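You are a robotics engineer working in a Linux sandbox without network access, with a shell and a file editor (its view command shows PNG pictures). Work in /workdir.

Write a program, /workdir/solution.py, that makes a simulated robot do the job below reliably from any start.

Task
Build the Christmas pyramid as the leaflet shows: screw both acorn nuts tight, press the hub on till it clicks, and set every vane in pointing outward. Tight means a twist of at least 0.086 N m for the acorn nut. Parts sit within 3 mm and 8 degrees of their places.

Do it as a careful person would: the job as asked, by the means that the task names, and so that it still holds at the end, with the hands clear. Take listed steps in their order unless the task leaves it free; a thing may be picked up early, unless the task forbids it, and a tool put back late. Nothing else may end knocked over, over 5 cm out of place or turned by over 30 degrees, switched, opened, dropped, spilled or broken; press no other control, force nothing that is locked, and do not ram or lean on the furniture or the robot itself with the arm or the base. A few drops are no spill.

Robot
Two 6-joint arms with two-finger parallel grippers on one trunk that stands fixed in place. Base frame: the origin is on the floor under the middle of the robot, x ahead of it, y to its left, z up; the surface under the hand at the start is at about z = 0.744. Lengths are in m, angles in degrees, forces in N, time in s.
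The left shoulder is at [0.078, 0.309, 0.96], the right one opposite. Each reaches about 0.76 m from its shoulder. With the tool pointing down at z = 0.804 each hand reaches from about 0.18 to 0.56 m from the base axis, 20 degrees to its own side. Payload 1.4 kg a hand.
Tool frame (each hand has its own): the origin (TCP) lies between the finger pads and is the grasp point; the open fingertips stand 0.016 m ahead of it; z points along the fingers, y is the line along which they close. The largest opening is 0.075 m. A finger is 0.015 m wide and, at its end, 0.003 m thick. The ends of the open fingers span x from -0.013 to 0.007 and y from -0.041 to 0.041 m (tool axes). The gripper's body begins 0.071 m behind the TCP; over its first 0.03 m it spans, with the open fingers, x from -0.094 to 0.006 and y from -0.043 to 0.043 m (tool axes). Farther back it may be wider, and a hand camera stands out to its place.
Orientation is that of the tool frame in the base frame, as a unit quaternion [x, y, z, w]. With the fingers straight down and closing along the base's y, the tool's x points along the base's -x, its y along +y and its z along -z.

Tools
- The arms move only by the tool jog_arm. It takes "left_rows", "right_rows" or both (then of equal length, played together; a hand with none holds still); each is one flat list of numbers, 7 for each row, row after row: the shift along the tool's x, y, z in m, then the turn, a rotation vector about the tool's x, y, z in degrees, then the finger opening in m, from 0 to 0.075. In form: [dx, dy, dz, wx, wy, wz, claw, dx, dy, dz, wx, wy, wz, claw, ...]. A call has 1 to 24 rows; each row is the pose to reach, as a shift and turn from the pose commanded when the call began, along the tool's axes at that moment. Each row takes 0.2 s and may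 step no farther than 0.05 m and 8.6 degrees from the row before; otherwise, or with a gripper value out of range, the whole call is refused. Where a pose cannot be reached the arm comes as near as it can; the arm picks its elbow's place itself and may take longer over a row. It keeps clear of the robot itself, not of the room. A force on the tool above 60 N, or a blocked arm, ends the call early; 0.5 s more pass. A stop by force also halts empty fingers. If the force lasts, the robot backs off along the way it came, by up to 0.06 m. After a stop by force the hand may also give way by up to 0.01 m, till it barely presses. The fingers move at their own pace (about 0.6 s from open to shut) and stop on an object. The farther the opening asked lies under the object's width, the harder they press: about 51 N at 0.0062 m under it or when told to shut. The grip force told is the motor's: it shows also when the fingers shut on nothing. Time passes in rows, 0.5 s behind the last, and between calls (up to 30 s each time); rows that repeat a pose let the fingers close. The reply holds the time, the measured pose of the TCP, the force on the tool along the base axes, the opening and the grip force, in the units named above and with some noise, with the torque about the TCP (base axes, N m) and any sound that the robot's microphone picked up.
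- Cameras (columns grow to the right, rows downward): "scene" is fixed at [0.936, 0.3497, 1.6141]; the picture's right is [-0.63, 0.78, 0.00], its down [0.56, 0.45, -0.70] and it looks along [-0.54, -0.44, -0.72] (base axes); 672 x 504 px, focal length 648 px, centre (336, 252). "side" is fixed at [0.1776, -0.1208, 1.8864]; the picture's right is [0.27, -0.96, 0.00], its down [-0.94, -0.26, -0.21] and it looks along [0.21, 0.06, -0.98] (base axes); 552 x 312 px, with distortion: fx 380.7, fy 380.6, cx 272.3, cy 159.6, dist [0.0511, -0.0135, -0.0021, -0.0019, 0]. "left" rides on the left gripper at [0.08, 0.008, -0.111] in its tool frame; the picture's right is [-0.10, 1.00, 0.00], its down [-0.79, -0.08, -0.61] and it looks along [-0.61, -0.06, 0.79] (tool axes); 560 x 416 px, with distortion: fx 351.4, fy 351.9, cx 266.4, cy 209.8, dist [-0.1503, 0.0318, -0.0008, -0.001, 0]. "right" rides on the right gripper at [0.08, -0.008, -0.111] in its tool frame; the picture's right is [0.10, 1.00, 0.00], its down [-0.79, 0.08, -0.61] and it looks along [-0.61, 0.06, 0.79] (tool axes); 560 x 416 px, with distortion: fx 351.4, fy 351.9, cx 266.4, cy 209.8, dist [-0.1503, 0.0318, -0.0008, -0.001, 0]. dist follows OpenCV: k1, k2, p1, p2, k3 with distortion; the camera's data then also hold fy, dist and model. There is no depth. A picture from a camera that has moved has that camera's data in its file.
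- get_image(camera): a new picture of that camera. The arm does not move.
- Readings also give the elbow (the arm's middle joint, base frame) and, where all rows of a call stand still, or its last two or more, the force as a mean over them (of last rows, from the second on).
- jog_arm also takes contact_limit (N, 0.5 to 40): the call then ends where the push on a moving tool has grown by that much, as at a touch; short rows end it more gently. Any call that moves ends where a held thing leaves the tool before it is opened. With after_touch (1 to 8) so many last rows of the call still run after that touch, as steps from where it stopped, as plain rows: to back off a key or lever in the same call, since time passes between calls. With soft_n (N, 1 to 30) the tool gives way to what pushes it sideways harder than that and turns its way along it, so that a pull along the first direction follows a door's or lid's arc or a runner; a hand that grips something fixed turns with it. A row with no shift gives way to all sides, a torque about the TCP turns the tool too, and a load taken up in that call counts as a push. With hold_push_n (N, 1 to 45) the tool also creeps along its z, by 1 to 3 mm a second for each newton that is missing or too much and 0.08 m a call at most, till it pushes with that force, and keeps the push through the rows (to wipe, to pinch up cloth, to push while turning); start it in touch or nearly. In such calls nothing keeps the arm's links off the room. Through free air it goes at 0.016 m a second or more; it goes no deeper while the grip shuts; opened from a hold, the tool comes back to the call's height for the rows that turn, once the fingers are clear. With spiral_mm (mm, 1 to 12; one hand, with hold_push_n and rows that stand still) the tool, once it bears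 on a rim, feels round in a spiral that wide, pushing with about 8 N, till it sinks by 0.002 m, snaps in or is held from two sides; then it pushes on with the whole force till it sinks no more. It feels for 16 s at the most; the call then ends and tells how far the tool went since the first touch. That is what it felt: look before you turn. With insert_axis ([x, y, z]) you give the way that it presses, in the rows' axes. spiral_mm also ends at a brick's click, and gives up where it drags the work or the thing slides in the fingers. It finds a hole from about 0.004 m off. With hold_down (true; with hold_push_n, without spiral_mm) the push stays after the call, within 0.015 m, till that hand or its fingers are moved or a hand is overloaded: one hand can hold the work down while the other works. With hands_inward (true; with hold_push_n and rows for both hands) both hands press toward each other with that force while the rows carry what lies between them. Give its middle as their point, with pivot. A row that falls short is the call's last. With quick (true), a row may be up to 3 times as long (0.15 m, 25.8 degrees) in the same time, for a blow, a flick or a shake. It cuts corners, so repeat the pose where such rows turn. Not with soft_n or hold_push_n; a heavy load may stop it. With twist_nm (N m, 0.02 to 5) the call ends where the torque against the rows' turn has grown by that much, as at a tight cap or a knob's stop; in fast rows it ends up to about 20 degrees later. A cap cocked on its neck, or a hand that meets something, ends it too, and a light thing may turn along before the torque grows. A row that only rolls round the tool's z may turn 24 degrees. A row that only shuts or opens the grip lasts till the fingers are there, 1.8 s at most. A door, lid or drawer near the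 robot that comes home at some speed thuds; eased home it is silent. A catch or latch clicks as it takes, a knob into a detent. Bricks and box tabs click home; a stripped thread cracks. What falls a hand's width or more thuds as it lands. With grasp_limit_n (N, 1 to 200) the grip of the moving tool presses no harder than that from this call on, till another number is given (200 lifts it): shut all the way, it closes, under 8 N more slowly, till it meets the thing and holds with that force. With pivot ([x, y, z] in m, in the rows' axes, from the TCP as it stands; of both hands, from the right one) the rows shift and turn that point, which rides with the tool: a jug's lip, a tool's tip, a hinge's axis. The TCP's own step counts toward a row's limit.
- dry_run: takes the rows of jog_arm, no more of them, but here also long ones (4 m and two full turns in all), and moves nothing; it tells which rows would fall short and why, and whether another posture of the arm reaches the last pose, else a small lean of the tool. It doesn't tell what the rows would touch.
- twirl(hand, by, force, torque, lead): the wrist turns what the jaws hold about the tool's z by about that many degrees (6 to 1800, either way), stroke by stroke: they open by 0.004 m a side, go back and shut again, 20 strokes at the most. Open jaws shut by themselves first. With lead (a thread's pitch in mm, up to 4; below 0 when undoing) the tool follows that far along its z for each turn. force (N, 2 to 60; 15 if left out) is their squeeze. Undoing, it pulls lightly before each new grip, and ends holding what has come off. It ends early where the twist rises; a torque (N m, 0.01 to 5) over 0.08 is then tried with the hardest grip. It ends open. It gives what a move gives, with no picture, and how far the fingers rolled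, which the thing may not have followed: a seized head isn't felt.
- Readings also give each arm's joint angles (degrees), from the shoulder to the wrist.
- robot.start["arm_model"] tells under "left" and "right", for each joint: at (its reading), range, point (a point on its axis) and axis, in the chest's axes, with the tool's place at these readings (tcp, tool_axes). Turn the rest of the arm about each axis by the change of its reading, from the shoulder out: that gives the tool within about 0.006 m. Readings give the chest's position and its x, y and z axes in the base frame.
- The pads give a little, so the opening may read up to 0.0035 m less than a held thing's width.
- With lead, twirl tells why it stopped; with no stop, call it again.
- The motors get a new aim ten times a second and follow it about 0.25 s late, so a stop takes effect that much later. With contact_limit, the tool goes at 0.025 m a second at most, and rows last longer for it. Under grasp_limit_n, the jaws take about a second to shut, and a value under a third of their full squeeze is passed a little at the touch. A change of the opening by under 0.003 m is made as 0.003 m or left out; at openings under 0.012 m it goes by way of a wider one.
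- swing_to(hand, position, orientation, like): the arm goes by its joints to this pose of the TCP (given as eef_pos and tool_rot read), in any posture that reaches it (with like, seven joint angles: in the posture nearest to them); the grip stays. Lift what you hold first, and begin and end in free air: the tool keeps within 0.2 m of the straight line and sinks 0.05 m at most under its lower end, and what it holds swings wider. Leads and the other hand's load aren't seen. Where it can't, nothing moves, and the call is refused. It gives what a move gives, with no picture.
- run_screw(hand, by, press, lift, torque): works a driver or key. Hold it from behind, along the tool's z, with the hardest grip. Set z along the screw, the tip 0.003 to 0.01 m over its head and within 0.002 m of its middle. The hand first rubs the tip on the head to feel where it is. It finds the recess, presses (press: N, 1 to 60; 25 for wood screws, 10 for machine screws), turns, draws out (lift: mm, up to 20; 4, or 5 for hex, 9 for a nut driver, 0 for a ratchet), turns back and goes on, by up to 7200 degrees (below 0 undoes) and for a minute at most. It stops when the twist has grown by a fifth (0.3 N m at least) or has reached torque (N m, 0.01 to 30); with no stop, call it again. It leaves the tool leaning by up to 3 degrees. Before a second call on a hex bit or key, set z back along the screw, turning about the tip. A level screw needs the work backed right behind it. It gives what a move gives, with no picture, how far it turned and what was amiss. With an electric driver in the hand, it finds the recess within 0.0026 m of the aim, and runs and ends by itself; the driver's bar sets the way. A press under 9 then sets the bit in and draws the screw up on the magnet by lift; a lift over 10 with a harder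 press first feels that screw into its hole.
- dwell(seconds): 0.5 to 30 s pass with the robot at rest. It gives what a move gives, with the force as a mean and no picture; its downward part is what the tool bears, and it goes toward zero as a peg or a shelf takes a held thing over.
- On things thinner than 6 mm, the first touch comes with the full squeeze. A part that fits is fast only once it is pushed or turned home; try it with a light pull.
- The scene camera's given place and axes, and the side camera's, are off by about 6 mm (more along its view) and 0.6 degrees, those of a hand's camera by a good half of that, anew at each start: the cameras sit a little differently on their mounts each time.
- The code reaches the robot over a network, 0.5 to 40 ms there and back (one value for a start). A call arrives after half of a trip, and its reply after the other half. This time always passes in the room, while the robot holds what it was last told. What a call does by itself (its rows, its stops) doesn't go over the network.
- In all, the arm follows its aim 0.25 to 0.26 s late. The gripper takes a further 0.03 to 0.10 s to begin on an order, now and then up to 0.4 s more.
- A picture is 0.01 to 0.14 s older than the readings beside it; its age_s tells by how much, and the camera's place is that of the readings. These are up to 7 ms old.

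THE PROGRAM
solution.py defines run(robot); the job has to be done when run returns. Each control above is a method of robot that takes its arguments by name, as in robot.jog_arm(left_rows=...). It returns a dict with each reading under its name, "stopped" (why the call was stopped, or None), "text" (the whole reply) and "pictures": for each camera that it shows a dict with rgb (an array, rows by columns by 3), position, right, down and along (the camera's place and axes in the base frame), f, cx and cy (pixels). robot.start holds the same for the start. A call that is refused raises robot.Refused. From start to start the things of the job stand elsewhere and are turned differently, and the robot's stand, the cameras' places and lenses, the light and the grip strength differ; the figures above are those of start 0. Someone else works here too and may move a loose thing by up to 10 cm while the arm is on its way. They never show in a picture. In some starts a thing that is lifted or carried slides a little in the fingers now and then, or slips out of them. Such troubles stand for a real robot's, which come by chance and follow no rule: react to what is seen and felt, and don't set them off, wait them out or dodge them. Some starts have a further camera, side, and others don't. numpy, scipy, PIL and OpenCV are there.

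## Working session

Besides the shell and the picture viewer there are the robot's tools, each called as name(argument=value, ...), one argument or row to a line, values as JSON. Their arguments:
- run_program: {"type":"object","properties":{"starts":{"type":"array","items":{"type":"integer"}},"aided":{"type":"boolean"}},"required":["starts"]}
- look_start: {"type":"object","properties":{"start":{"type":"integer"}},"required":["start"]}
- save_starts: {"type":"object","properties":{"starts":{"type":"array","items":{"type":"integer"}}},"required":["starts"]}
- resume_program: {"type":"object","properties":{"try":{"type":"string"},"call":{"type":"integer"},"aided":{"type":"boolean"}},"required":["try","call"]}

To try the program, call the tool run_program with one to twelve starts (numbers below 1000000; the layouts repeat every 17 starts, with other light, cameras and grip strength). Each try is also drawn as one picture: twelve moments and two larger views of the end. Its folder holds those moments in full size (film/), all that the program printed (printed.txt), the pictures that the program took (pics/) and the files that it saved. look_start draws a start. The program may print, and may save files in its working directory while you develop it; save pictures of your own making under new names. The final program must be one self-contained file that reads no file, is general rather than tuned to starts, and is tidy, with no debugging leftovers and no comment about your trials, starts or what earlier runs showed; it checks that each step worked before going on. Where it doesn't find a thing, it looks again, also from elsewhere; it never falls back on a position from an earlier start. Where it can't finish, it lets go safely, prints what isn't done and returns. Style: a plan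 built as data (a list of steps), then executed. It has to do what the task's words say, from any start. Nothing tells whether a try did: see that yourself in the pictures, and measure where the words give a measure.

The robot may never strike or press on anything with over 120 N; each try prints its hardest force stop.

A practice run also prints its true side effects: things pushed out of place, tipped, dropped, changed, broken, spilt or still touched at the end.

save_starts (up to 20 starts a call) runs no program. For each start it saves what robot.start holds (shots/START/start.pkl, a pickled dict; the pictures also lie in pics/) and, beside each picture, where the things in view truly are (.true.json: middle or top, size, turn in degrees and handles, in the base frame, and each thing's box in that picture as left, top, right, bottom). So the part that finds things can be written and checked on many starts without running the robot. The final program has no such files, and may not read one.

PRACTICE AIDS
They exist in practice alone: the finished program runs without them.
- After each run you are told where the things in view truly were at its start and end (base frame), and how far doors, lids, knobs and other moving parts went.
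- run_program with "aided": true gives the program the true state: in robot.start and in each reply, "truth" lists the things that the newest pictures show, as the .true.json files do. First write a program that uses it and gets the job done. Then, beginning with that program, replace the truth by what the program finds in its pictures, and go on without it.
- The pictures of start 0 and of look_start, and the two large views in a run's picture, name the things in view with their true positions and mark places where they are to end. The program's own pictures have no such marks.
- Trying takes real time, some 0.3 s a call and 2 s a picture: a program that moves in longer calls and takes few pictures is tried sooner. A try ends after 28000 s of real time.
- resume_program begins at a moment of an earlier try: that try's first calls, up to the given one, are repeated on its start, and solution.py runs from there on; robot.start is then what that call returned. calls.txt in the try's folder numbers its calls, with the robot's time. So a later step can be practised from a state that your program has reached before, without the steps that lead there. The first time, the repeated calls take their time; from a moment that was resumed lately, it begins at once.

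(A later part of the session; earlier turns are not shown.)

```bash
cd /workdir && cat src/60_hand.py src/70_plan.py
```

```text
# ---------------------------------------------------------------------------
# A hand: its shape, where it truly is, and how to move it through friction.
# ---------------------------------------------------------------------------

OPEN = 0.075
DOWN = np.diag([-1.0, 1, -1])
PAD = np.array([-1, 0, 9]) * MM
# Sections through a finger: z, x of its front and back edges, y of its inner and outer faces.
FINGER = np.array([(14, 6.6, -4.6, -0.7, 2.4), (-12.2, 7.2, -29.2, 0.25, 6.6), (-50, 7.5, -66, 2.45, 22)])


def finger_shape(side):
    sections = FINGER * [1, 1, 1, side, side]
    solids = [Convex([(x, y, s[0]) for s in sections[k:k + 2] for x in s[1:3] for y in s[3:]]) for k in (0, 1)]
    carriage = box((-94, 7.5), (side * 2, side * 23), (-68, -50))
    lines = [Line(sections[:, [1, 4, 0]]), Line(np.vstack([sections[0, [1, 3, 0]], sections[:2, [2, 3, 0]]]))]
    return Shape([], lines, solids + [carriage])


def finger_balls():
    """Balls (x, y, z, radius) that fill the finger on the side of positive y."""
    balls = []
    for z in (14, 10.5, 6, 1, -5, -11, -18, -26, -36, -48, -58):
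        front, back, inner, outer = (np.interp(-z, -FINGER[:, 0], FINGER[:, k]) for k in range(1, 5))
        inner, back = max(inner, 0), back - 2 if z > -40 else -94
        radius = (outer - inner) / 2 + 0.6
        count = int(np.ceil((front - back - 2 * radius) / (1.2 * radius + 1.5))) + 1
        balls += [(x, inner + radius, z, radius) for x in np.linspace(back + radius, front - radius, count)]
    return np.array(balls) * MM


FINGER_SHAPES = {side: finger_shape(side) for side in (-1, 1)}
FINGER_BALLS = finger_balls()
PALM_SHAPE = Shape([box((-94, 6), (-46, 46), (-86, -53)), Turned([(31, -200), (31, -86)], (-44, 0))])
BOOM_SHAPE = Shape([box((-20, 75), (-13, 13), (-132, -112)), box((72, 103), (-21, 21), (-136, -104))])
PALM_BALLS = np.array([(x, y, -69, 20) for x in (-80, -56, -32, -8) for y in (-29, -10, 10, 29)]
                      + [(-44, 0, z, 35) for z in (-105, -135)] + [(x, 0, -122, 16) for x in (-5, 12, 29, 46, 63)]
                      + [(87, 0, -120, 28)]) * MM
# The shelf that the arms stand on, with its front edges, and the mast.
TRUNK_SHAPE = Shape([], [Line([(160, -350, z), (160, 350, z)]) for z in (793, 858)],
                    [box((-130, 160), (-442, 442), (793, 858)), Turned([(45, 860), (35, 1700)], (-40, 0))])
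# Radii of the foot, the upper arm, the elbow, the forearm, the wrist and its motor.
LINK_RADII = (50, 45, 44, 38, 46, 42)


def gripper_balls(width):
    finger = FINGER_BALLS + [0, width / 2, 0, 0]
    return np.vstack([PALM_BALLS, finger, finger * [1, -1, 1, 1]])


class Trouble(Exception):
    """A step did not work out."""


class Hand:
    """One arm with its gripper and camera.

    The readings miss the truth by degrees, so a Kalman filter learns from every picture: the joints'
    offsets and sag, the place of the foot, the camera's seat, and a local rest that fades with travel.
    """

    OFFSET, SAG, FOOT, MOUNT, REST = (slice(k, k + 6) for k in range(0, 30, 6))
    PLAY = np.array([0.19, 0.04, 0.01, 0.03, 0.06, 0.04]) * DEG
    LOADED_PLAY = np.array([0, 0, 0, 0.1, 0.08, 0.1]) * DEG
    LEVERS = np.array([0.45, 0.4, 0.35, 0.22, 0.2, 0.13])
    STIFFNESS = np.array([80, 80, 80, 10, 10, 10])
    REST_COV = spread(0.9, 0.2)
    UNSURE_PLAY = np.array([0.06, 0.03, 0.02, 0.05, 0.06, 0.12]) * DEG

    def __init__(self, robot, side):
        start = robot.start
        self.robot, self.side, self.arm = robot, side, Arm(start, side)
        self.state = np.zeros(30)
        self.state[self.SAG] = np.array([0, 1.3, 0.3, 5.5, 6.5, 0]) * DEG
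        self.cov = block_diag(np.diag(np.array([0, 0.6, 0.5, 3, 1.5, 2.5]) * DEG) ** 2,
                              np.diag(np.array([0, 1, 1, 2.5, 4, 0]) * DEG) ** 2,
                              spread(15, (0.7, 0.8, 1.2)), spread(3.2, 0.35), self.REST_COV)
        self.joints, self.slack, self.clicked = self.arm.read(start), np.zeros(6), False
        self.drag = np.c_[np.zeros(6), [0.22, 0.25, 0.3, 0.28, 0.32, 0.28]] * DEG
        self.drag_cov = np.tile(np.diag([0.12, 0.15]) ** 2 * DEG ** 2, (6, 1, 1))
        self.command, self.adrift, self.seen_at = self.arm.forward(self.joints), True, self.joints
        self.mount = inverse(self.command) @ camera_pose(start["pictures"][side])
        self.opening, self.held, self.finger_looks = OPEN, None, 0
        self.camera = Node(np.eye(4))
        self.tool = Node(np.eye(4), parent=self.camera)
        lengths = norm(np.diff(self.arm.skeleton(self.joints), axis=0)) / MM
        self.links = [Shape([Turned([(0.6 * r, -r), (r, -0.4 * r), (r, length + 0.4 * r), (0.6 * r, length + r)])])
                      for r, length in zip(LINK_RADII, lengths)]
        self.note(start)
        self.berth = pose(DOWN, self.arm.foot * [1, 1.35, 1] + [0.21, 0, 0.08])
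        self.parked_nodes = self.nodes(self.solve(self.berth)[0])

    # What the hand knows of itself.

    def note(self, reply):
        joints = self.arm.read(reply)
        self.pass_through(joints)
        self.reply, self.width = reply, reply[self.side + "_gripper_width"]
        self.clicked |= re.search("heard.*(snap|click)", reply.get("text", "")) is not None
        self.force, self.torque = (np.array(reply[self.side + key]) for key in ("_ft_force", "_wrist_torque"))
        self.update_nodes()

    def update_nodes(self):
        self.pose = self.tool_at(self.joints)
        self.camera.local, self.tool.local = self.pose @ self.eye, inverse(self.eye)

    def pass_through(self, joints):
        self.slack = np.clip(self.slack - (joints - self.joints), -self.PLAY, self.PLAY)
        self.joints = joints

    def overhang(self, joints):
        """The lever of the hand's weight about each joint."""
        frames = self.arm.frames(joints)
        weight = apply(frames[5] @ self.arm.tool, [-0.04, 0, -0.11])
        levers = [weight - apply(frame, point) for frame, point in zip(frames, self.arm.points)]
        axes = [frame[..., :3, :3] @ axis for frame, axis in zip(frames, self.arm.axes)]
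        return np.stack([r[..., 0] * a[..., 1] - r[..., 1] * a[..., 0] for r, a in zip(levers, axes)], axis=-1)

    def true_joints(self, joints):
        overhang = self.overhang(joints)
        sag = self.state[self.SAG] * overhang + self.LOADED_PLAY * np.tanh(overhang / 0.003)
        return joints + self.slack + self.state[self.OFFSET] + sag

    @property
    def stand(self):
        return nudged(shift(self.arm.foot), self.state[self.FOOT]) @ shift(-self.arm.foot)

    def tool_at(self, joints):
        return nudged(self.stand @ self.arm.forward(self.true_joints(joints)), self.state[self.REST])

    @property
    def eye(self):
        """The camera's pose in the tool frame."""
        return nudged(self.mount, self.state[self.MOUNT])

    def solve(self, tools, rounds=3):
        """Joint readings that truly put the tool at these poses, and the room left to the limits."""
        joints, room = self.arm.solve(inverse(self.stand) @ tools)
        for _ in range(rounds):
            joints, room = self.arm.solve(self.arm.forward(joints) @ inverse(self.tool_at(joints)) @ tools)
        return joints, room

    def nodes(self, joints):
        """The hand as solids: two fingers, palm, camera boom, then the links."""
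        tool = self.tool_at(joints)
        nodes = [Node(tool @ shift(side * self.width / 2 * Y), shape=FINGER_SHAPES[side]) for side in (-1, 1)]
        nodes += [Node(tool, shape=PALM_SHAPE), Node(tool, shape=BOOM_SHAPE)]
        points = apply(self.stand, self.arm.skeleton(self.true_joints(joints)))
        nodes += [Node(pose(tilt_onto(Z, b - a), a), shape=link) for a, b, link in zip(points, points[1:], self.links)]
        for node in nodes:
            node.margin = 1.5 * MM
        return nodes

    def balls(self, joints, width):
        """Balls that fill palm, fingers and arm in a stack of postures: centres, radii and gaps to its own links."""
        local = gripper_balls(width)
        points = apply(self.stand, self.arm.skeleton(self.true_joints(joints)))
        centres, radii = [apply(self.tool_at(joints), local[:, :3])], [local[:, 3]]
        for link, count in ((1, 8), (3, 8), (4, 3), (5, 3)):
            share = np.linspace(0, 1, count)[:, None]
            centres.append(points[:, link, None] * (1 - share) + points[:, link + 1, None] * share)
            radii.append(np.full(count, LINK_RADII[link] * MM))
        links = np.concatenate([points[:, :1] - 0.04 * Z, points[:, :1], centres[1], centres[2][:, :-2]], axis=1)
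        own = norm(centres[0][:, :len(PALM_BALLS), None] - links[:, None]).min(axis=2) - PALM_BALLS[:, 3] - 0.045
        return np.concatenate(centres, axis=1), np.concatenate(radii), own

    def loosen(self, doubt=0):
        """Frees the camera's node for a fit, as far as its pose is unsure. Gives that pose's slope by the state."""
        tool, eye = self.pose, self.camera.position
        carried = lever(eye - tool[:3, 3])
        by_joint = carried @ self.arm.jacobian(self.true_joints(self.joints))
        slope = np.hstack([by_joint, by_joint * self.overhang(self.joints), lever(eye - self.arm.foot),
                           block_diag(tool[:3, :3], tool[:3, :3]), carried])
        self.cov[self.REST, self.REST] += doubt
        self.camera.cov = slope @ self.cov @ slope.T
        return slope

    def forget(self):
        """Lets what was learnt of the last posture fade with the way gone since."""
        way = self.joints - self.seen_at
        keep = np.ones(30)
        keep[self.REST] = np.exp(-norm(way) / 0.6 - 0.01)
        self.state, self.cov, self.seen_at = self.state * keep, self.cov * np.outer(keep, keep), self.joints
        play = self.arm.jacobian(self.joints) * self.UNSURE_PLAY * min(norm(way) / DEG, 1)
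        self.cov[self.REST, self.REST] += (1 - keep[-1] ** 2) * self.REST_COV + play @ play.T
        self.update_nodes()

    def learn(self, slope, twist, cov):
        """Takes over what a fit made of slope @ state: its change and its new covariance."""
        before = slope @ self.cov @ slope.T
        gain = np.linalg.solve(before, slope @ self.cov).T
        self.state = self.state + gain @ twist
        self.cov = self.cov - gain @ (before - cov) @ gain.T
        self.cov = (self.cov + self.cov.T) / 2
        self.update_nodes()

    # Moving.

    def friction(self, joints):
        """How far each joint trails its command."""
        return self.drag[:, 1] + np.abs(self.overhang(joints)) * [0, 0.8, 0.2, 0.5, 0, 0] * DEG

    def learn_drag(self, lead, miss):
        """A Kalman filter for each joint's standing error and friction, from where a free move ended."""
        slopes = np.c_[np.ones(6), lead]
        self.drag_cov += np.diag([0.025, 0.012]) ** 2 * DEG ** 2
        along = np.einsum("jab,jb->ja", self.drag_cov, slopes) * (np.abs(lead) > 0.9)[:, None]
        gains = along / (np.sum(along * slopes, axis=1) + (0.22 * DEG) ** 2)[:, None]
        self.drag += gains * np.clip(miss, -0.8 * DEG, 0.8 * DEG)[:, None]
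        self.drag_cov -= gains[:, :, None] * along[:, None]

    def send(self, commands, **options):
        """Plays joint commands as rows. Tells whether they ran to their end."""
        tools = [self.command]
        for tool in self.arm.forward(np.array(commands)):
            step = difference(tool, tools[-1])
            count = int(max(norm(step[:3]) / 0.048, norm(step[3:]) / (8.4 * DEG))) + 1
            tools += list(nudged(tools[-1], np.linspace(0, step, count + 1)[1:]))
        for first in range(1, len(tools), 24):
            steps = inverse(self.command) @ tools[first:first + 24]
            shifts, turns = np.round(steps[:, :3, 3], 4), np.round(rotvec(steps[:, :3, :3]) / DEG, 2)
            rows = np.c_[shifts, turns, np.full(len(steps), self.opening)]
            reply = self.robot.jog_arm(**{self.side + "_rows": rows.ravel().tolist()}, **options)
            self.command = self.command @ pose(rot(turns[-1] * DEG), shifts[-1])
            done = not reply["stopped"] and "out of reach" not in reply["text"]
            if not done:
                self.command, self.adrift = self.arm.forward(self.arm.read(reply)), True
                break
        self.note(reply)
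        if self.held is not None and ("left the tool" in reply["text"] or self.width < 1.5 * MM):
            part, self.held = self.held, None
            part.fix_to(None)
            raise Trouble(f"the {part.name} slipped out of the fingers")
        return done

    def anchor(self):
        """Rows count from the last command, which a stop leaves unknown. A swing on the spot sets it anew."""
        if self.adrift:
            tool = self.arm.forward(self.joints)
            position, turn = np.round(tool[:3, 3], 4), np.round(Rotation.from_matrix(tool[:3, :3]).as_quat(), 4)
            try:
                self.note(self.robot.swing_to(hand=self.side, position=position.tolist(), orientation=turn.tolist()))
            except self.robot.Refused:
                return
            self.command, self.adrift = pose(Rotation.from_quat(turn).as_matrix(), position), False

    def strain(self, joints, force, torque=(0, 0, 0)):
        """How far the joints' commands must lead for the pads to exert a force and a torque."""
        torque = torque + np.cross(self.tool_at(joints)[:3, :3] @ PAD, force)
        return self.arm.jacobian(self.true_joints(joints)).T @ np.r_[force, torque] / self.STIFFNESS

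    def resting(self, joints):
        """The command that just holds a posture."""
        return joints + self.drag[:, 0] + (0 if self.held is None else self.strain(joints, self.held.kind.weight * Z))

    def follow(self, path, free=False, **options):
        """Runs through postures, a row each, with every joint led by as much as it trails."""
        lead, commands = np.zeros(6), []
        for joints in path:
            lead = np.clip(lead + (joints - self.joints) / (0.1 * DEG), -1, 1)
            commands.append(self.resting(joints) + lead * self.friction(joints))
            self.pass_through(joints)
        done = self.send(commands, **options)
        if done and free:
            miss = path[-1] - self.joints
            self.adrift |= np.abs(miss).max() > 2 * DEG
            if not self.adrift:
                self.learn_drag(lead, miss)
        return done

    def press(self, force, torque=(0, 0, 0), rows=3):
        """Leans on what the hand touches."""
        strain = self.strain(self.joints, force, torque)
        return self.send([self.resting(self.joints) + strain * min((k + 1) / rows, 1) for k in range(rows + 2)])

    def line(self, start, goal, step):
        """Postures along the straight way between two tool poses, and the room they leave to the limits."""
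        way = difference(goal, start)
        count = int(max(norm(way[:3]), norm(way[3:]) * 0.12) / step) + 1
        return self.solve(nudged(start, np.linspace(0, way, count + 1)[1:]))

    def glide(self, *goals, step=4 * MM, **options):
        """Moves along straight lines, as far as the arm reaches."""
        paths, rooms = zip(*(self.line(a, b, step) for a, b in zip((self.pose,) + goals, goals)))
        path = np.vstack(paths)[np.minimum.accumulate(np.concatenate(rooms)) > DEG]
        return len(path) > 0 and self.follow(path, **options)

    def jaws(self, opening, squeeze=None):
        self.opening = float(np.clip(opening, 0, OPEN))
        return self.send([self.resting(self.joints)] * (3 if squeeze is None else 7), **({"grasp_limit_n": squeeze} if squeeze else {}))


# ---------------------------------------------------------------------------
# Planning: clear postures, and clear ways between them.
# ---------------------------------------------------------------------------

LEANS = np.unique(np.outer((-1, 1), np.r_[0:43:7, 46:63:4, 68:170:8]))


@functools.lru_cache(maxsize=None)
def holds_on(kind):
    """Tool poses in a part's frame by grip, yaw and lean, and their costs: infinite where the hand fouls the part."""
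    turns = spin(np.radians(kind.yaws))[:, None] @ pose(rot(np.outer(-LEANS * DEG, Y)) @ DOWN)
    tools, costs = [], []
    for grip in kind.grips:
        tools.append(at(*grip.point) @ turns @ shift(-PAD))
        balls, clear = gripper_balls(grip.width * MM), True
        for solid in kind.shape.solids:
            gripped = solid.distance(np.array([grip.point]) * MM)[0] < 0
            chosen = balls[:len(PALM_BALLS)] if gripped else balls
            centres = apply(tools[-1], chosen[:, :3])
            gaps = solid.distance(centres.reshape(-1, 3)).reshape(centres.shape[:-1]) - chosen[:, 3]
            clear &= gaps.min(axis=-1) > 1.5 * MM
        costs.append(np.where(clear, grip.cost, np.inf))
    return np.array(tools), np.array(costs)


class Planner:
    MARGIN = 14 * MM

    def __init__(self, bench):
        self.bench = bench

    def gaps_to(self, nodes, centres, radii):
        """How far balls are from these nodes, up to the margin."""
        points, radii = centres.reshape(-1, 3), np.broadcast_to(radii, centres.shape[:-1]).ravel()
        gaps = np.full(len(points), self.MARGIN)
        low, high = points.T - (radii + self.MARGIN), points.T + (radii + self.MARGIN)
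        low, high = np.ascontiguousarray(low), np.ascontiguousarray(high)
        least, most = low.min(axis=1), high.max(axis=1)
        for node in nodes:
            where = node.pose
            corners = apply(where, node.shape.corners)
            start, end = corners.min(axis=0), corners.max(axis=0)
            if np.any(start > most) or np.any(end < least):
                continue
            near = np.flatnonzero(np.all((low < end[:, None]) & (high > start[:, None]), axis=0))
            for chosen in (near[radii[near] < 8 * MM], near[radii[near] >= 8 * MM]):
                if len(chosen):
                    distance = node.shape.distance(apply(inverse(where), points[chosen]), self.MARGIN + radii[chosen].max())
                    gaps[chosen] = np.minimum(gaps[chosen], distance - radii[chosen])
        return gaps.reshape(centres.shape[:-1])

    def gaps(self, hand, joints, width, other_arm, skip=None, load=None):
        """Centres of the hand's balls in a stack of postures, and their gaps."""
        bench = self.bench
        centres, radii, own = hand.balls(joints, width)
        if load is not None:
            centres = np.concatenate([centres, apply(hand.tool_at(joints) @ load.local, load.dots)], axis=1)
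            radii = np.r_[radii, np.full(len(load.dots), 1.5 * MM)]
        things = [node for node in bench.things + [bench.table] if not (node.rides_on(hand.tool) or node is skip)]
        gaps = self.gaps_to(things, centres, radii)
        some = (radii > 12 * MM) | (np.arange(len(radii)) % 6 == 0)
        gaps[:, some] = np.minimum(gaps[:, some], self.gaps_to(other_arm, centres[:, some], 1.5 * radii[some] + 0.03))
        gaps[:, :own.shape[1]] = np.minimum(gaps[:, :own.shape[1]], own)
        return centres, gaps

    def costs(self, hand, tools, width, skip=None, least=0.0, other_arm=None):
        """How awkward tool poses are: near the arm's limits or near things. Infinite where they are not to be had."""
        costs, other_arm = np.full(len(tools), np.inf), other_arm or self.bench.other(hand).parked_nodes
        near = np.flatnonzero(hand.solve(tools, rounds=0)[1] > -8 * DEG) if len(tools) else ()
        for first in range(0, len(near), 200):
            joints, room = hand.solve(tools[near[first:first + 200]], rounds=2)
            reached = (room > 2.5 * DEG) & (joints[:, 2] < 160 * DEG)
            if reached.any():
                joints, room = joints[reached], room[reached]
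                gaps = self.gaps(hand, joints, width, other_arm, skip)[1]
                tight, bulky = gaps.min(axis=1), gaps[:, :len(PALM_BALLS)].min(axis=1)
                cost = (2 * np.exp(-room / (6 * DEG)) + np.exp((joints[:, 2] / DEG - 150) / 10)
                        + 1.5 * np.exp(-np.abs(tight - least) / (2 * MM)) + 2 * np.exp(-np.maximum(bulky, 0) / (5 * MM)))
                costs[near[first:first + 200][reached]] = np.where(tight >= least, cost, np.inf)
        return costs

    def hold_costs(self, hand, part, wheres, rise, wanted=True):
        """Costs by pose, grip, yaw and lean of coming in to the part, gripping it and lifting it by rise."""
        local, costs = holds_on(part.kind)
        tools = np.array(wheres)[:, None, None, None] @ local
        slant = np.abs(tools[..., 2, 1])
        costs = costs + 0.8 * angle_between(tools[..., :3, 2], -Z) ** 2 + 8 * slant ** 2
        costs[~((tools[..., 2, 2] < 0.1) & (slant < 0.42) & wanted)] = np.inf
        for k, grip in enumerate(part.kind.grips):
            for up, back, width in ((0, 0, grip.opening), (rise, 0, grip.width), (0, grip.back, grip.opening),
                                    (0, grip.back / 2, grip.opening), (0, 0, grip.width)):
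                alive = costs[:, k] < np.inf
                stage = shift(up * Z) @ tools[:, k][alive] @ at(0, 0, -back)
                costs[:, k][alive] += self.costs(hand, stage, width * MM, part) / 2
        return costs

    def stations(self, hand, joints):
        """Postures above the given one, some drawn in toward the arm's foot or pushed away from it."""
        tool = hand.tool_at(joints)
        inward = unit((hand.arm.foot - tool[:3, 3]) * [1, 1, 0])
        offsets = [up * Z + back * inward for up in (0.0, 0.025, 0.06, 0.11, 0.17, 0.25) for back in (-0.05, 0, 0.05, 0.13)]
        found, room = hand.solve(shift(np.array(offsets)) @ tool)
        return found[room > 3 * DEG]

    def route(self, hand, goal):
        """Corners of a short way in joint space that keeps the margin, save near its two ends."""
        ends, other = np.array([hand.joints, goal]), self.bench.other(hand)
        width, other_arm = max(hand.width, hand.opening), other.nodes(other.joints)
        end_centres, end_gaps = self.gaps(hand, ends, width, other_arm, load=hand.held)

        def spare(postures):
            centres, gaps = self.gaps(hand, postures, width, other_arm, load=hand.held)
            ways = [norm(centres - end) for end in end_centres]
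            needs = [gap.min() / 2 + gap / 2 - 2 * MM + 0.12 * way for gap, way in zip(end_gaps, ways)]
            lows = [end[:, 2].min() - 8 * MM + 0.5 * way for end, way in zip(end_centres, ways)]
            over = centres[..., 2] - np.minimum(np.minimum(*lows), self.bench.kit.position[2] + 60 * MM)
            return np.minimum(gaps - np.minimum(np.minimum(*needs), self.MARGIN - MM), over).min(axis=1)

        def snag(a, b):
            postures = np.linspace(a, b, int(norm((b - a) * hand.LEVERS) / 0.009) + 4)
            for sample in (postures[2::5], postures):
                spares = spare(sample)
                if spares.min() < 0:
                    return sample[np.argmin(spares)]
            return None

        if snag(*ends) is None:
            return ends
        nodes = np.vstack([self.stations(hand, joints) for joints in (ends[0], ends[1], ends.mean(axis=0))])
        for _ in range(3):
            nodes = np.vstack([ends, nodes[spare(nodes) >= 0]]) if len(nodes) else ends
            way = self.shortest(nodes * hand.LEVERS, lambda a, b: snag(nodes[a], nodes[b]), hand.LEVERS)
            if way:
                return nodes[way]
            scatter = nodes[RANDOM.integers(len(nodes), size=150)] + RANDOM.normal(size=(150, 6)) * 0.05 / hand.LEVERS
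            nodes = np.vstack([nodes[2:], np.clip(scatter, *(hand.arm.limits + [8 * DEG, -16 * DEG]).T)])
        return None

    @staticmethod
    def shortest(points, snag, scale):
        """The shortest way from point 0 to point 1. Legs are checked only once a way would use them."""
        legs = points - points[:, None]
        squares = norm(legs) ** 2 + 1e-9
        lengths, checked = norm(legs) + 0.03, set()
        for _ in range(90):
            distances, before = dijkstra(lengths, indices=0, return_predecessors=True)
            if distances[1] == np.inf:
                break
            way = [1]
            while way[0] != 0:
                way.insert(0, before[way[0]])
            for a, b in set(zip(way, way[1:])) - checked:
                found = snag(a, b)
                if found is not None:
                    offsets = found * scale - points[:, None]
                    share = np.clip(np.sum(offsets * legs, axis=2) / squares, 0, 1)
                    lengths += 0.1 * np.exp(-(norm(offsets - share[..., None] * legs) / 0.04) ** 2)
                    lengths[a, b] = lengths[b, a] = np.inf
                    break
                checked.add((a, b))
            else:
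                return way
        return None

    def travel(self, hand, tool):
        """Takes the hand through free air to a pose."""
        goal, room = hand.solve(tool)
        if room < DEG:
            raise Trouble(f"out of reach for the {hand.side} hand")
        hand.anchor()
        corners, path = self.route(hand, goal), []
        if corners is None:
            hand.glide(shift(0.05 * Z) @ hand.pose, step=8 * MM)
            corners = self.route(hand, goal)
        if corners is None:
            raise Trouble(f"no clear way for the {hand.side} hand")
        for a, b in zip(corners, corners[1:]):
            count = int(max(norm((b - a) * hand.LEVERS) / 0.024, norm(b - a) / (5 * DEG))) + 2
            path += [a + (b - a) * np.sin(np.pi / 2 * (k + 1) / count) ** 2 for k in range(count)]
        if not hand.follow(path + [goal], free=True) and norm((goal - hand.joints) * hand.LEVERS) > 0.02:
            raise Trouble(f"the {hand.side} hand was stopped on its way")

    @staticmethod
    def eyes(hand, target, distance):
        """Camera poses round a target, and for each its share of the distance, its steepness and its swing."""
        options = np.array(list(itertools.product((1, 1.25, 1.6), range(15, 91, 10), range(-100, 101, 20))), float)
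        pitch, yaw = options[:, 1] * DEG, heading(target - hand.arm.foot) + options[:, 2] * DEG
        along = np.c_[np.cos(pitch) * np.cos(yaw), np.cos(pitch) * np.sin(yaw), -np.sin(pitch)]
        right = np.c_[-np.sin(yaw), np.cos(yaw), 0 * yaw]
        axes = np.stack([right, np.cross(along, right), along], axis=-1)
        return pose(axes @ rot(-8 * DEG * X), target - along * distance * options[:, :1]), options.T

    def handiest(self, hand, eyes, misses, other_arm=None):
        """The tool pose for the best of these camera poses, and its cost."""
        tools = eyes @ inverse(hand.eye)
        for chosen in np.array_split(np.argsort(misses), 5):
            costs = misses[chosen] + self.costs(hand, tools[chosen], OPEN, None, self.MARGIN - MM, other_arm)
            if costs.min() < np.inf:
                return tools[chosen[np.argmin(costs)]], costs.min()
        return None, np.inf

    def viewpoint(self, hand, target, distance, steep, swing):
        """Where a hand sees the target, about this steeply and this far round from its arm's side."""
        eyes, (shares, steeps, swings) = self.eyes(hand, target, distance)
        return self.handiest(hand, eyes, 4 * (shares - 1) + ((steeps - steep) / 20) ** 2 + ((swings - swing) / 30) ** 2)

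    def vantage(self, worker, tools):
        """Where the other hand sees a held part across the worker's own line of sight, clear of these tool poses."""
        helper, part = self.bench.other(worker), worker.held
        target = (part.position + part.middle) / 2 - 10 * MM * Z
        eyes, (shares, steeps, _) = self.eyes(helper, target, 0.24 + 0.5 * part.shape.radius)
        places = eyes[:, :3, 3]
        probes = apply(part.pose, np.vstack([part.dots[::len(part.dots) // 6 + 1], np.outer((0, -5, -10), Z) * MM]))
        blockers = worker.nodes(worker.joints) + [thing for thing in self.bench.things if thing is not part]
        hidden = np.zeros((len(probes), len(places)), bool)
        for node, (k, probe) in itertools.product(blockers, enumerate(probes)):
            hidden[k] |= node.shape.blocks(*(apply(inverse(node.pose), p) for p in (probe, places)), 0)
        along = unit(target - places) @ unit(target - worker.camera.position)
        misses = 3 * (shares - 1) + ((steeps - 28) / 20) ** 2 + 6 * along ** 4 + 6 * hidden.mean(axis=0)
        other_arm = [node for joints in (worker.joints, *worker.solve(tools)[0]) for node in worker.nodes(joints)]
        return self.handiest(helper, eyes, misses, other_arm)[0]

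    def park(self, hand):
        if norm(difference(hand.pose, hand.berth) * np.repeat([1, 0.1], 3)) > 0.04:
            self.travel(hand, hand.berth)

    def go(self, hand, tool):
        """Gets the other arm out of the way, then travels."""
        self.park(self.bench.other(hand))
        self.travel(hand, tool)
```

```bash
cd /workdir && cat src/50_parts.py src/55_kinds.py src/65_bench.py
```

```text
# ---------------------------------------------------------------------------
# The kit, in millimetres. Each part's origin is the middle of its lowest face
# as it stands in the pyramid. The kit's own origin is under the base's pin,
# with x toward the leaflet.
# ---------------------------------------------------------------------------

TABLE_HEIGHT = 0.744
BOARD_X, BOARD_Y, BOARD_THICKNESS = (-179.6, 138.4), (-399.1, 399.1), 12
BASE_RADIUS, PLATE_TOP, BASE_TOP, WASHER_TOP, PIN_TOP = 108.9, 16.6, 18, 21, 41
CUPS = [(x * 65.4, y * 51.1) for x in (1, -1) for y in (-1, 1)]
CUP_DEPTH = 6
PILLAR_SPAN, TENON, SHOULDER, STUD_TOP = 74, 12, 124, 142
DISC_TOP, RECESS_SPAN, RECESS_DEPTH, SPINDLE_TOP = 9.2, 31, 6, 157
BEAM_SEAT, BEAM_TOP = BASE_TOP - TENON + SHOULDER, 10
NUT_SEAT, THREAD_LENGTH, THREAD_PITCH = SHOULDER + BEAM_TOP, 5.6, 1.0
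HUB_TOP, HUB_BORE, SOCKET_SPAN, PEG = 15.5, 9.8, 18, 12
CLICK_TRAVEL = 1.5
RACK_PEGS = [(x, y, 10.1) for x in (-145, 5) for y in (-180, -260, -340)]
STAND_HOLES, STAND_TOP = [(89, 300, 2), (89, 360, 2)], 13.6
BEAM_REST = (-159, 0, 8)
BATTEN_ENDS = [(x, y, 8) for x in (-176, -142) for y in (-40, 40)]


def base_shape():
    pin = Turned([(8.8, BASE_TOP), (8.8, WASHER_TOP, 1), (2.3, WASHER_TOP), (2.3, PIN_TOP)])
    plate = Turned([(111, 0), (111.3, 9.1), (109.4, 14.3), (108.1, PLATE_TOP)])
    rims = [Rim((x, y, PLATE_TOP), 19.55) for x, y in CUPS] + [Rim((0, side * PILLAR_SPAN, PLATE_TOP), 5.3, 0) for side in (-1, 1)]
    return Shape([pin, plate], rims)


def tray_shape():
    bars = [box((x + a, x + b), (-354.5, -165.5), (0, 21.4)) for x in (-145, 5) for a, b in ((-14.1, 14.5), (38.8, 46.6))]
    battens = [box((-176, -142), (y - 4, y + 4), (0, 7.5)) for y in (-40, 40)]
    return Shape([box(BOARD_X, BOARD_Y, (-BOARD_THICKNESS, 0)), box((73.8, 105.2), (284.3, 375.7), (0, STAND_TOP))] + bars,
                 hidden=battens)


def carousel_shape():
    disc = Turned([(46.1, 0), (46.1, DISC_TOP, 1)])
    column = Turned([(8, DISC_TOP), (6.45, 12.5), (6.45, 54), (7.3, 56.5), (4.5, 60), (2.4, 60), (2.4, SPINDLE_TOP)])
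    return Shape([disc, column], [Rim((side * RECESS_SPAN, 0, DISC_TOP), 9.3) for side in (-1, 1)])


def spruce_shape():
    tiers = [(13.3, 9, 1), (7, 20.3), (11.35, 20.3, 1), (5.8, 31.5), (9, 31.5, 1), (0.3, 48.8)]
    return Shape([Turned([(8.95, 0), (8.95, 9)]), Turned(tiers)])


def angel_shape():
    head = [(6.9 * np.cos(a * DEG), 41.3 + 6.9 * np.sin(a * DEG)) for a in (-60, -25, 10, 40, 70, 90)]
    return Shape([Turned([(8.95, 0), (8.95, 9.2)]), Turned([(12.6, 9.2, 1), (5.8, 34.4)]),
                  Turned(head)])


def light_shape():
    return Shape([Turned([(18.9, 0), (18.9, 15.9, 1)])])


def pillar_shape():
    turned = [(10.5, TENON), (10.5, 16), (7.8, 20), (9.8, 24, 1), (9.8, 27.5, 1), (7.8, 32), (8.9, 52), (8.1, 104.3),
              (9.9, 108.3, 1), (9.9, 112, 1), (7.8, 116), (10.5, 120), (10.5, SHOULDER, 1)]
    return Shape([box((-5, 5), (-5, 5), (0, TENON)), Turned(turned),
                  Turned([(2.7, SHOULDER), (2.7, STUD_TOP - 1), (1.7, STUD_TOP)])])


def beam_shape():
    ends = [(12.25 * np.sin(a), side * (PILLAR_SPAN + 12.25 * np.cos(a)), z)
            for a in np.linspace(-np.pi / 2, np.pi / 2, 7) for side in (-1, 1) for z in (0, BEAM_TOP)]
    holes = [Rim((0, y, BEAM_TOP), radius) for y, radius in ((-PILLAR_SPAN, 3.7), (0, 3.2), (PILLAR_SPAN, 3.7))]
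    return Shape([Convex(ends)], holes)


def nut_shape():
    body = Turned([(10.8, 0, 1), (11.7, 10.1), (10.1, 14.2), (5.8, 17.5), (1, 19.1)])
    return Shape([body], [Rim((0, 0, 0), 3.65, up=-1)])


def hub_shape():
    sockets = [Rim((SOCKET_SPAN * np.cos(a), SOCKET_SPAN * np.sin(a), 15.1), 3.3, a) for a in np.arange(6) * np.pi / 3]
    return Shape([Turned([(27, 0), (27, 15.1, 1)])], sockets)


def vane_shape():
    outline = [(34.5, 7.15), (84.05, 20.95), (94.05, 14), (97, 0.5)]
    blade = np.array([(x, side * y, z) for x, y in outline for side in (-1, 1) for z in (-0.7, 0.7)])
    return Shape([box((-3, 3), (-3, 3), (0, PEG)), box((-3.7, 47.8), (-3.45, 3.45), (PEG, 24.4)),
                  Convex(blade @ rot(27.3 * DEG * X).T + [0, 0, 20.5], crease=100)])


# A grip: where the pads lie on the part, how wide the part is there, how wide the jaws open for it and
# the way back to be clear of the part (mm), and what it costs beside the part's other grips.
Grip = namedtuple("Grip", "point width opening back cost")
# The patch that a part is spotted by: its paint if it has a striking one, its middle and its radius (mm).
Patch = namedtuple("Patch", "paint point radius")


@dataclass(eq=False)
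class Kind:
    shape: Shape
    count: int
    patch: Patch
    grips: list
    depth: float                           # how far it goes into or over its seat (mm)
    weight: float                          # N
    rests: list                            # tilts about x and y in which it can lie besides standing
    settle: float = 0                      # a tilt from which it rights itself when let go
    nests: tuple = ()                      # if it is as round as a ball: tilts in which it lies steady on a hole
    grain: float = 0                       # the share of an outline that its ribs bear out by chance
    squeeze: float = 30                    # N
    push: float = 4                        # N, to seat it
    folds: int = 0                         # how many turns about its axis look alike (0: all)
    turns: int = 0                         # in how many turns it fits its seat (0: all)
    yaws: tuple = tuple(range(0, 360, 15))  # the turns about its axis in which it can be gripped
    skews: tuple = ()                      # tilts about x and y that the closing pads may give it
    twist: float = 0                       # degrees that it is turned on its seat before it is let go
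    play: tuple = (0.3, 0.3)               # mm and degrees that it can move once it is built in
    askew: float = 6.5                     # degrees that it may seem to be off, and yet be in its seat


KINDS = {
    "carousel": Kind(carousel_shape(), 1, Patch(None, (0, 0, 9), 44),
                     [Grip((0, 0, 44), 13, 36, 50, 0), Grip((0, 0, 135), 4.8, 30, 45, 1)],
                     depth=PIN_TOP - WASHER_TOP, weight=0.5, rests=[(0, 106)], settle=20, folds=2,
                     play=((0.6, 0.6, 0.3), (0.6, 0.6, 7))),
    "hub": Kind(hub_shape(), 1, Patch(None, (0, 0, 12), 26), [Grip((0, 0, 10), 54, 72, 30, 0)],
                depth=HUB_BORE, weight=0.2, rests=[(0, 90), (0, 180)], settle=25, push=8, folds=6,
                play=((1.5, 1.5, 0.8), (0.7, 0.7, 7))),
    "tea light": Kind(light_shape(), 4, Patch(None, (0, 0, 13), 18),
                      [Grip((0, 0, 14.5), 37.8, 56, 30, 0), Grip((0, 0, 16), 37.8, 48, 30, 0.5)],
                      depth=CUP_DEPTH, weight=0.14, rests=[(0, 90)], settle=25, squeeze=12, askew=4.5),
    "spruce": Kind(spruce_shape(), 1, Patch("green", (0, 0, 21), 12),
                   [Grip((0, 0, 21), 23.5, 42, 48, 0), Grip((0, 0, 21), 23.5, 32, 48, 1)],
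                   depth=RECESS_DEPTH, weight=0.06, rests=[(0, 101)], settle=16, squeeze=25, push=3),
    "nut": Kind(nut_shape(), 2, Patch("red", (0, 0, 8.5), 11),
                [Grip((0, 0, 11), 23.4, opening, 32, cost) for opening, cost in ((38, 0), (31, 1), (27, 2))],
                depth=2.6, weight=0.05, rests=[(0, 139), (0, 180)], settle=40, nests=(101, 115), grain=0.15,
                squeeze=20, push=2.5, twist=90, play=((1.5, 1.5, 0.5), 0.2), askew=40),
    "angel": Kind(angel_shape(), 1, Patch(None, (0, 0, 21), 12),
                  [Grip((0, 0, 17), 24.5, 42, 52, 0), Grip((0, 0, 17), 24.5, 33, 52, 1)],
                  depth=RECESS_DEPTH, weight=0.06, rests=[(0, 99)], settle=17, squeeze=25, push=3),
    "pillar": Kind(pillar_shape(), 2, Patch(None, (0, 0, 62), 50), [Grip((0, 0, 112), 20.5, 42, 50, 0)],
                   depth=TENON, weight=0.25, rests=[(0, 90)], folds=4, turns=4, play=(0.5, (0.8, 0.8, 0))),
    "beam": Kind(beam_shape(), 1, Patch(None, (0, 0, 8), 60),
                 [Grip((0, y, 8), 24.5, 42, 60, abs(y) / 25) for y in (0, -22, 22, -44, 44)],
                 depth=WASHER_TOP + SPINDLE_TOP - BEAM_SEAT, weight=0.25, rests=[(0, 90)], folds=2, turns=1,
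                 yaws=(90, 270), skews=((0, -9), (0, 9)), play=((2, 2, 0.3), (0.2, 0.2, 1))),
    "vane": Kind(vane_shape(), 6, Patch(None, (70, 0, 20), 22),
                 [Grip((9, 0, 21), 6.9, 22, 35, 0), Grip((16, 0, 21), 6.9, 22, 35, 0.3)],
                 depth=PEG, weight=0.04, rests=[(-45, 0), (125, 0), (160, 0)], push=3,
                 folds=1, turns=1, yaws=(0, 180), play=(0.3, 2)),
}
ROTOR = ("carousel", "hub")
HOLDERS = {"vane": RACK_PEGS, "pillar": STAND_HOLES}


class Part(Node):
    """A piece of the kit. Once it is built in, it has a seat and rides on the piece that holds it."""

    def __init__(self, name, where, parent=None):
        self.kind = KINDS[name]
        super().__init__(where, spread((1, 1, 0.3), 0.3), parent, self.kind.shape, name)
        self.seat, self.sure, self.fast = None, parent is not None, False
        low, high = self.shape.corners.min(axis=0), self.shape.corners.max(axis=0)
        axes = [np.linspace(a, b, 2 * int((b - a) / (14 * MM)) + 3) for a, b in zip(low, high)]
        dots = np.stack(np.meshgrid(*axes), axis=-1).reshape(-1, 3)
        self.dots = dots[self.shape.distance(dots, 4 * MM) < 2.5 * MM]

    @property
    def tilt(self):
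        return angle_between(self.axis, Z)

    def home(self, seat):
        """The nearest pose in which the part fits a seat."""
        yaw, turns = heading((inverse(seat.pose) @ self.pose)[:3, 0]), self.kind.turns
        return seat.pose @ spin(yaw - wrapped(yaw, 2 * np.pi / turns) if turns else yaw)

    def sits_in(self, seat, proud=3.5):
        """Whether the part is at a seat, and stands out of it by less than so many millimetres."""
        miss = difference(self.pose, self.home(seat))
        return norm(miss[:2]) < 6 * MM and -8 < miss[2] / MM < proud and norm(miss[3:]) < self.kind.askew * DEG

    def build_in(self, seat):
        self.local, self.parent = inverse(seat.parent.pose) @ self.home(seat), seat.parent
        self.seat, self.sure, self.cov = seat, True, spread(*self.kind.play)

    def come_loose(self):
        self.fix_to(None)
        self.seat, self.sure = None, False


# ---------------------------------------------------------------------------
# The bench: what stands where, kept up to date from the hands' cameras.
# ---------------------------------------------------------------------------

class Bench:
    def __init__(self, robot):
        self.robot = robot
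        self.hands = [Hand(robot, side) for side in HANDS]
        self.kit = Node(np.eye(4))
        self.tray = Node(np.eye(4), parent=self.kit, shape=tray_shape(), name="tray")
        self.base = Node(np.eye(4), parent=self.kit, shape=base_shape(), name="base")
        leaflet = Convex([(x, y, z) for y in (-230, 230) for x, z in ((215, -12), (330, 290), (400, -12))])
        self.leaflet = Node(np.eye(4), parent=self.kit, shape=Shape([leaflet]), name="leaflet")
        table = box((-235, 600), (-900, 700), (-100, -BOARD_THICKNESS))
        self.table = Node(np.eye(4), parent=self.kit, shape=Shape([table]), name="table")
        self.trunk = Node(at(12, 0, 4), shape=TRUNK_SHAPE, name="trunk")
        packed = [("beam", [BEAM_REST]), *HOLDERS.items()]
        self.parts = [Part(name, at(*place), self.kit) for name, places in packed for place in places]

    @property
    def things(self):
        return [self.tray, self.base, self.leaflet, self.trunk] + self.parts

    def other(self, hand):
        return self.hands[hand is self.hands[0]]

    def loose(self, name):
        return [part for part in self.parts if part.name == name and part.seat is None]

    def built(self, name):
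        return [self.base] if name == "base" else [part for part in self.parts if part.name == name and part.seat]

    def missing(self, name):
        return KINDS[name].count - sum(part.name == name for part in self.parts)

    def floor(self, points):
        """The height of the table, the board or the base under points."""
        x, y, _ = np.moveaxis(apply(inverse(self.kit.pose), points), -1, 0) / MM
        on_board = (x > BOARD_X[0]) & (x < BOARD_X[1]) & (y > BOARD_Y[0]) & (y < BOARD_Y[1])
        on_base = norm((points - self.base.position)[..., :2]) < BASE_RADIUS * MM
        return self.kit.position[2] + np.where(on_base, PLATE_TOP, np.where(on_board, 0, -BOARD_THICKNESS)) * MM

    def downhill(self, point, radius):
        """The way down a step of the floor that lies within radius of the point, if there is one."""
        ways = spin(np.arange(36) * np.pi / 18)[:, :3, 0]
        slope = self.floor(point + radius * ways) @ ways
        return -unit(slope) if norm(slope) > MM else None

    def landed(self, shape, where):
        """The pose, raised or lowered till the shape touches the floor."""
        corners = apply(where, np.vstack([shape.corners * [share, share, 1] for share in (1, 0.6, 0.2)]))
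        return shift(np.max(self.floor(corners) - corners[:, 2]) * Z) @ where

    def robot_nodes(self, looking=None):
        """What of the robot may stand in a camera's way."""
        return [node for hand in self.hands for node in hand.nodes(hand.joints)
                if hand is not looking or node.shape is not BOOM_SHAPE]

    def jolt(self):
        """The base stands loose on the board, and any touch may have shifted it."""
        self.base.cov = spread((2.5, 2.5, 0), (0, 0, 1.5))

    def look(self, hand):
        """Takes a picture with a hand, and finds in it where the hand and the base are."""
        view = View(self.robot.get_image(camera=hand.side)["pictures"][hand.side], None)
        hand.forget()
        if hand.finger_looks < 3 and hand.held is None:
            self.find_fingers(hand, view)
        view.hand, view.camera, view.blockers = hand, hand.camera, self.robot_nodes(hand)
        located = self.locate(hand, view)
        view.camera, view.blockers = Node(hand.camera.pose), self.robot_nodes(hand)
        for part in self.parts if located else ():
            if part.sure and not part.seat and norm(part.middle - view.camera.position) < 0.35:
                part.sure = self.still_there(part, [view], 0.42)
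        return view

    def looks(self, hands):
        """A view from each of these hands, all in keeping with the base as the last one finds it."""
        views = []
        for hand in hands:
            views.append(self.look(hand))
            views[-1].camera.fix_to(self.base)
        return views

    def locate(self, hand, view):
        """Fits a hand's camera and the base to what stands fast on the board. Tells whether that worked."""
        marks = [self.tray, self.base] + [p for p in self.parts if p.sure and p.parent in (self.kit, self.base)]
        slope, before, known, fits = hand.loosen(), hand.camera.pose, self.base.cov, []
        unsure = np.sqrt(np.trace(hand.camera.cov[3:, 3:])) * view.focal[0] > 8
        for slide in (0.3, 10):
            self.base.cov = known + spread((slide, slide, 0), (0, 0, slide / 2))
            fit = Fit([view], marks, [hand.camera, self.base], self.things)
            if unsure or slide > 1:
                fit.search(400, 16)
            fit.search(60, 5).refine()
            support, count = fit.support(self.base)
            fits.append((fit.evidence / (1 + 0.1 * len(fits)) - 5 * len(fits), fit, fit.state))
            fit.undo()
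            if support > 0.55 or count < 60:
                break
        _, fit, state = max(fits, key=lambda entry: entry[0])
        self.base.cov, view.quality = known, fit.quality
        if fit.quality < 0.42 or fit.count < 25:
            return False
        fit.place(state)
        hand.learn(slope, difference(hand.camera.pose, before), fit.covariance(hand.camera))
        self.base.cov = fit.covariance(self.base)
        return True

    @staticmethod
    def find_fingers(hand, view):
        """The fingers in the picture tell how the camera sits on the hand."""
        view.camera = Node(hand.eye, hand.cov[hand.MOUNT, hand.MOUNT])
        fingers = [Node(shift(side * hand.width / 2 * Y), shape=FINGER_SHAPES[side]) for side in (-1, 1)]
        fit = Fit([view], fingers, [view.camera], fingers).search(60, 8).refine()
        if fit.quality > 0.55:
            hand.learn(np.eye(30)[hand.MOUNT], difference(view.camera.pose, hand.eye), fit.covariance(view.camera))
            hand.finger_looks += 1

    def measure(self, part, views, cov, tries=40):
        """Fits a part that may have moved by cov (in its parent's axes)."""
        part.cov = cov
        return Fit(views, [part], [part], self.things).search(tries, 6).refine()

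    def still_there(self, part, views, least):
        """Whether the views leave a part where it is thought to be, as they do if they show little of it."""
        before, cov = part.local, part.cov
        fit = self.measure(part, views, spread(2, 2), tries=16)
        hidden = fit.count < max(20, 0.2 * sum(outline.whole for outline in fit.outlines))
        there = hidden or (fit.quality > least and (part.seat is None or part.sits_in(part.seat)))
        part.local, part.cov = before, cov
        return there

    def follow(self, part, views):
        """Fits a built part anew, with what stands in it, and with the hand that took the last view.

        The carousel and the hub may have spun, and up by the hub a hand sees little else to tell its place by.
        """
        if part not in self.parts or not views:
            return
        hand, found = views[-1].hand, []
        riders = [other for other in self.parts if other.parent is part and other.name not in ROTOR]
        span = 0 if part.name not in ROTOR else 360 if riders else 360 / part.kind.folds
        free, views[-1].camera = [hand.camera, part] + riders, hand.camera
        slope = hand.loosen(spread(2.5, 0.3) if part.name == "hub" else 0)
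        for each in free[1:]:
            each.build_in(each.seat)
        unspun, home = Fit(views, [], free, []), part.local
        for angle in sorted(wrapped(np.radians(np.arange(0, max(span, 1), 15)), max(span, 1) * DEG), key=abs):
            unspun.undo()
            part.local = home @ spin(angle)
            if found and hand.held and any(norm(rider.position - hand.held.position) < 9 * MM for rider in riders):
                continue
            fit = Fit(views, free[1:], free, self.things).search(30, 8).refine()
            found.append((fit.evidence - min(abs(angle) / DEG / 3, 20), fit))
            supports = [support for support, count in map(fit.support, riders) if count > 20]
            if supports and min(supports) > 0.48 and fit.quality > 0.58:
                break
        _, fit = max(found, key=lambda entry: entry[0])
        unspun.undo()
        if fit.evidence > 3:
            fit.place(fit.state)
            hand.learn(slope, difference(hand.camera.pose, fit.priors[0]), fit.covariance(hand.camera))
        views[-1].camera = Node(hand.camera.pose)
```

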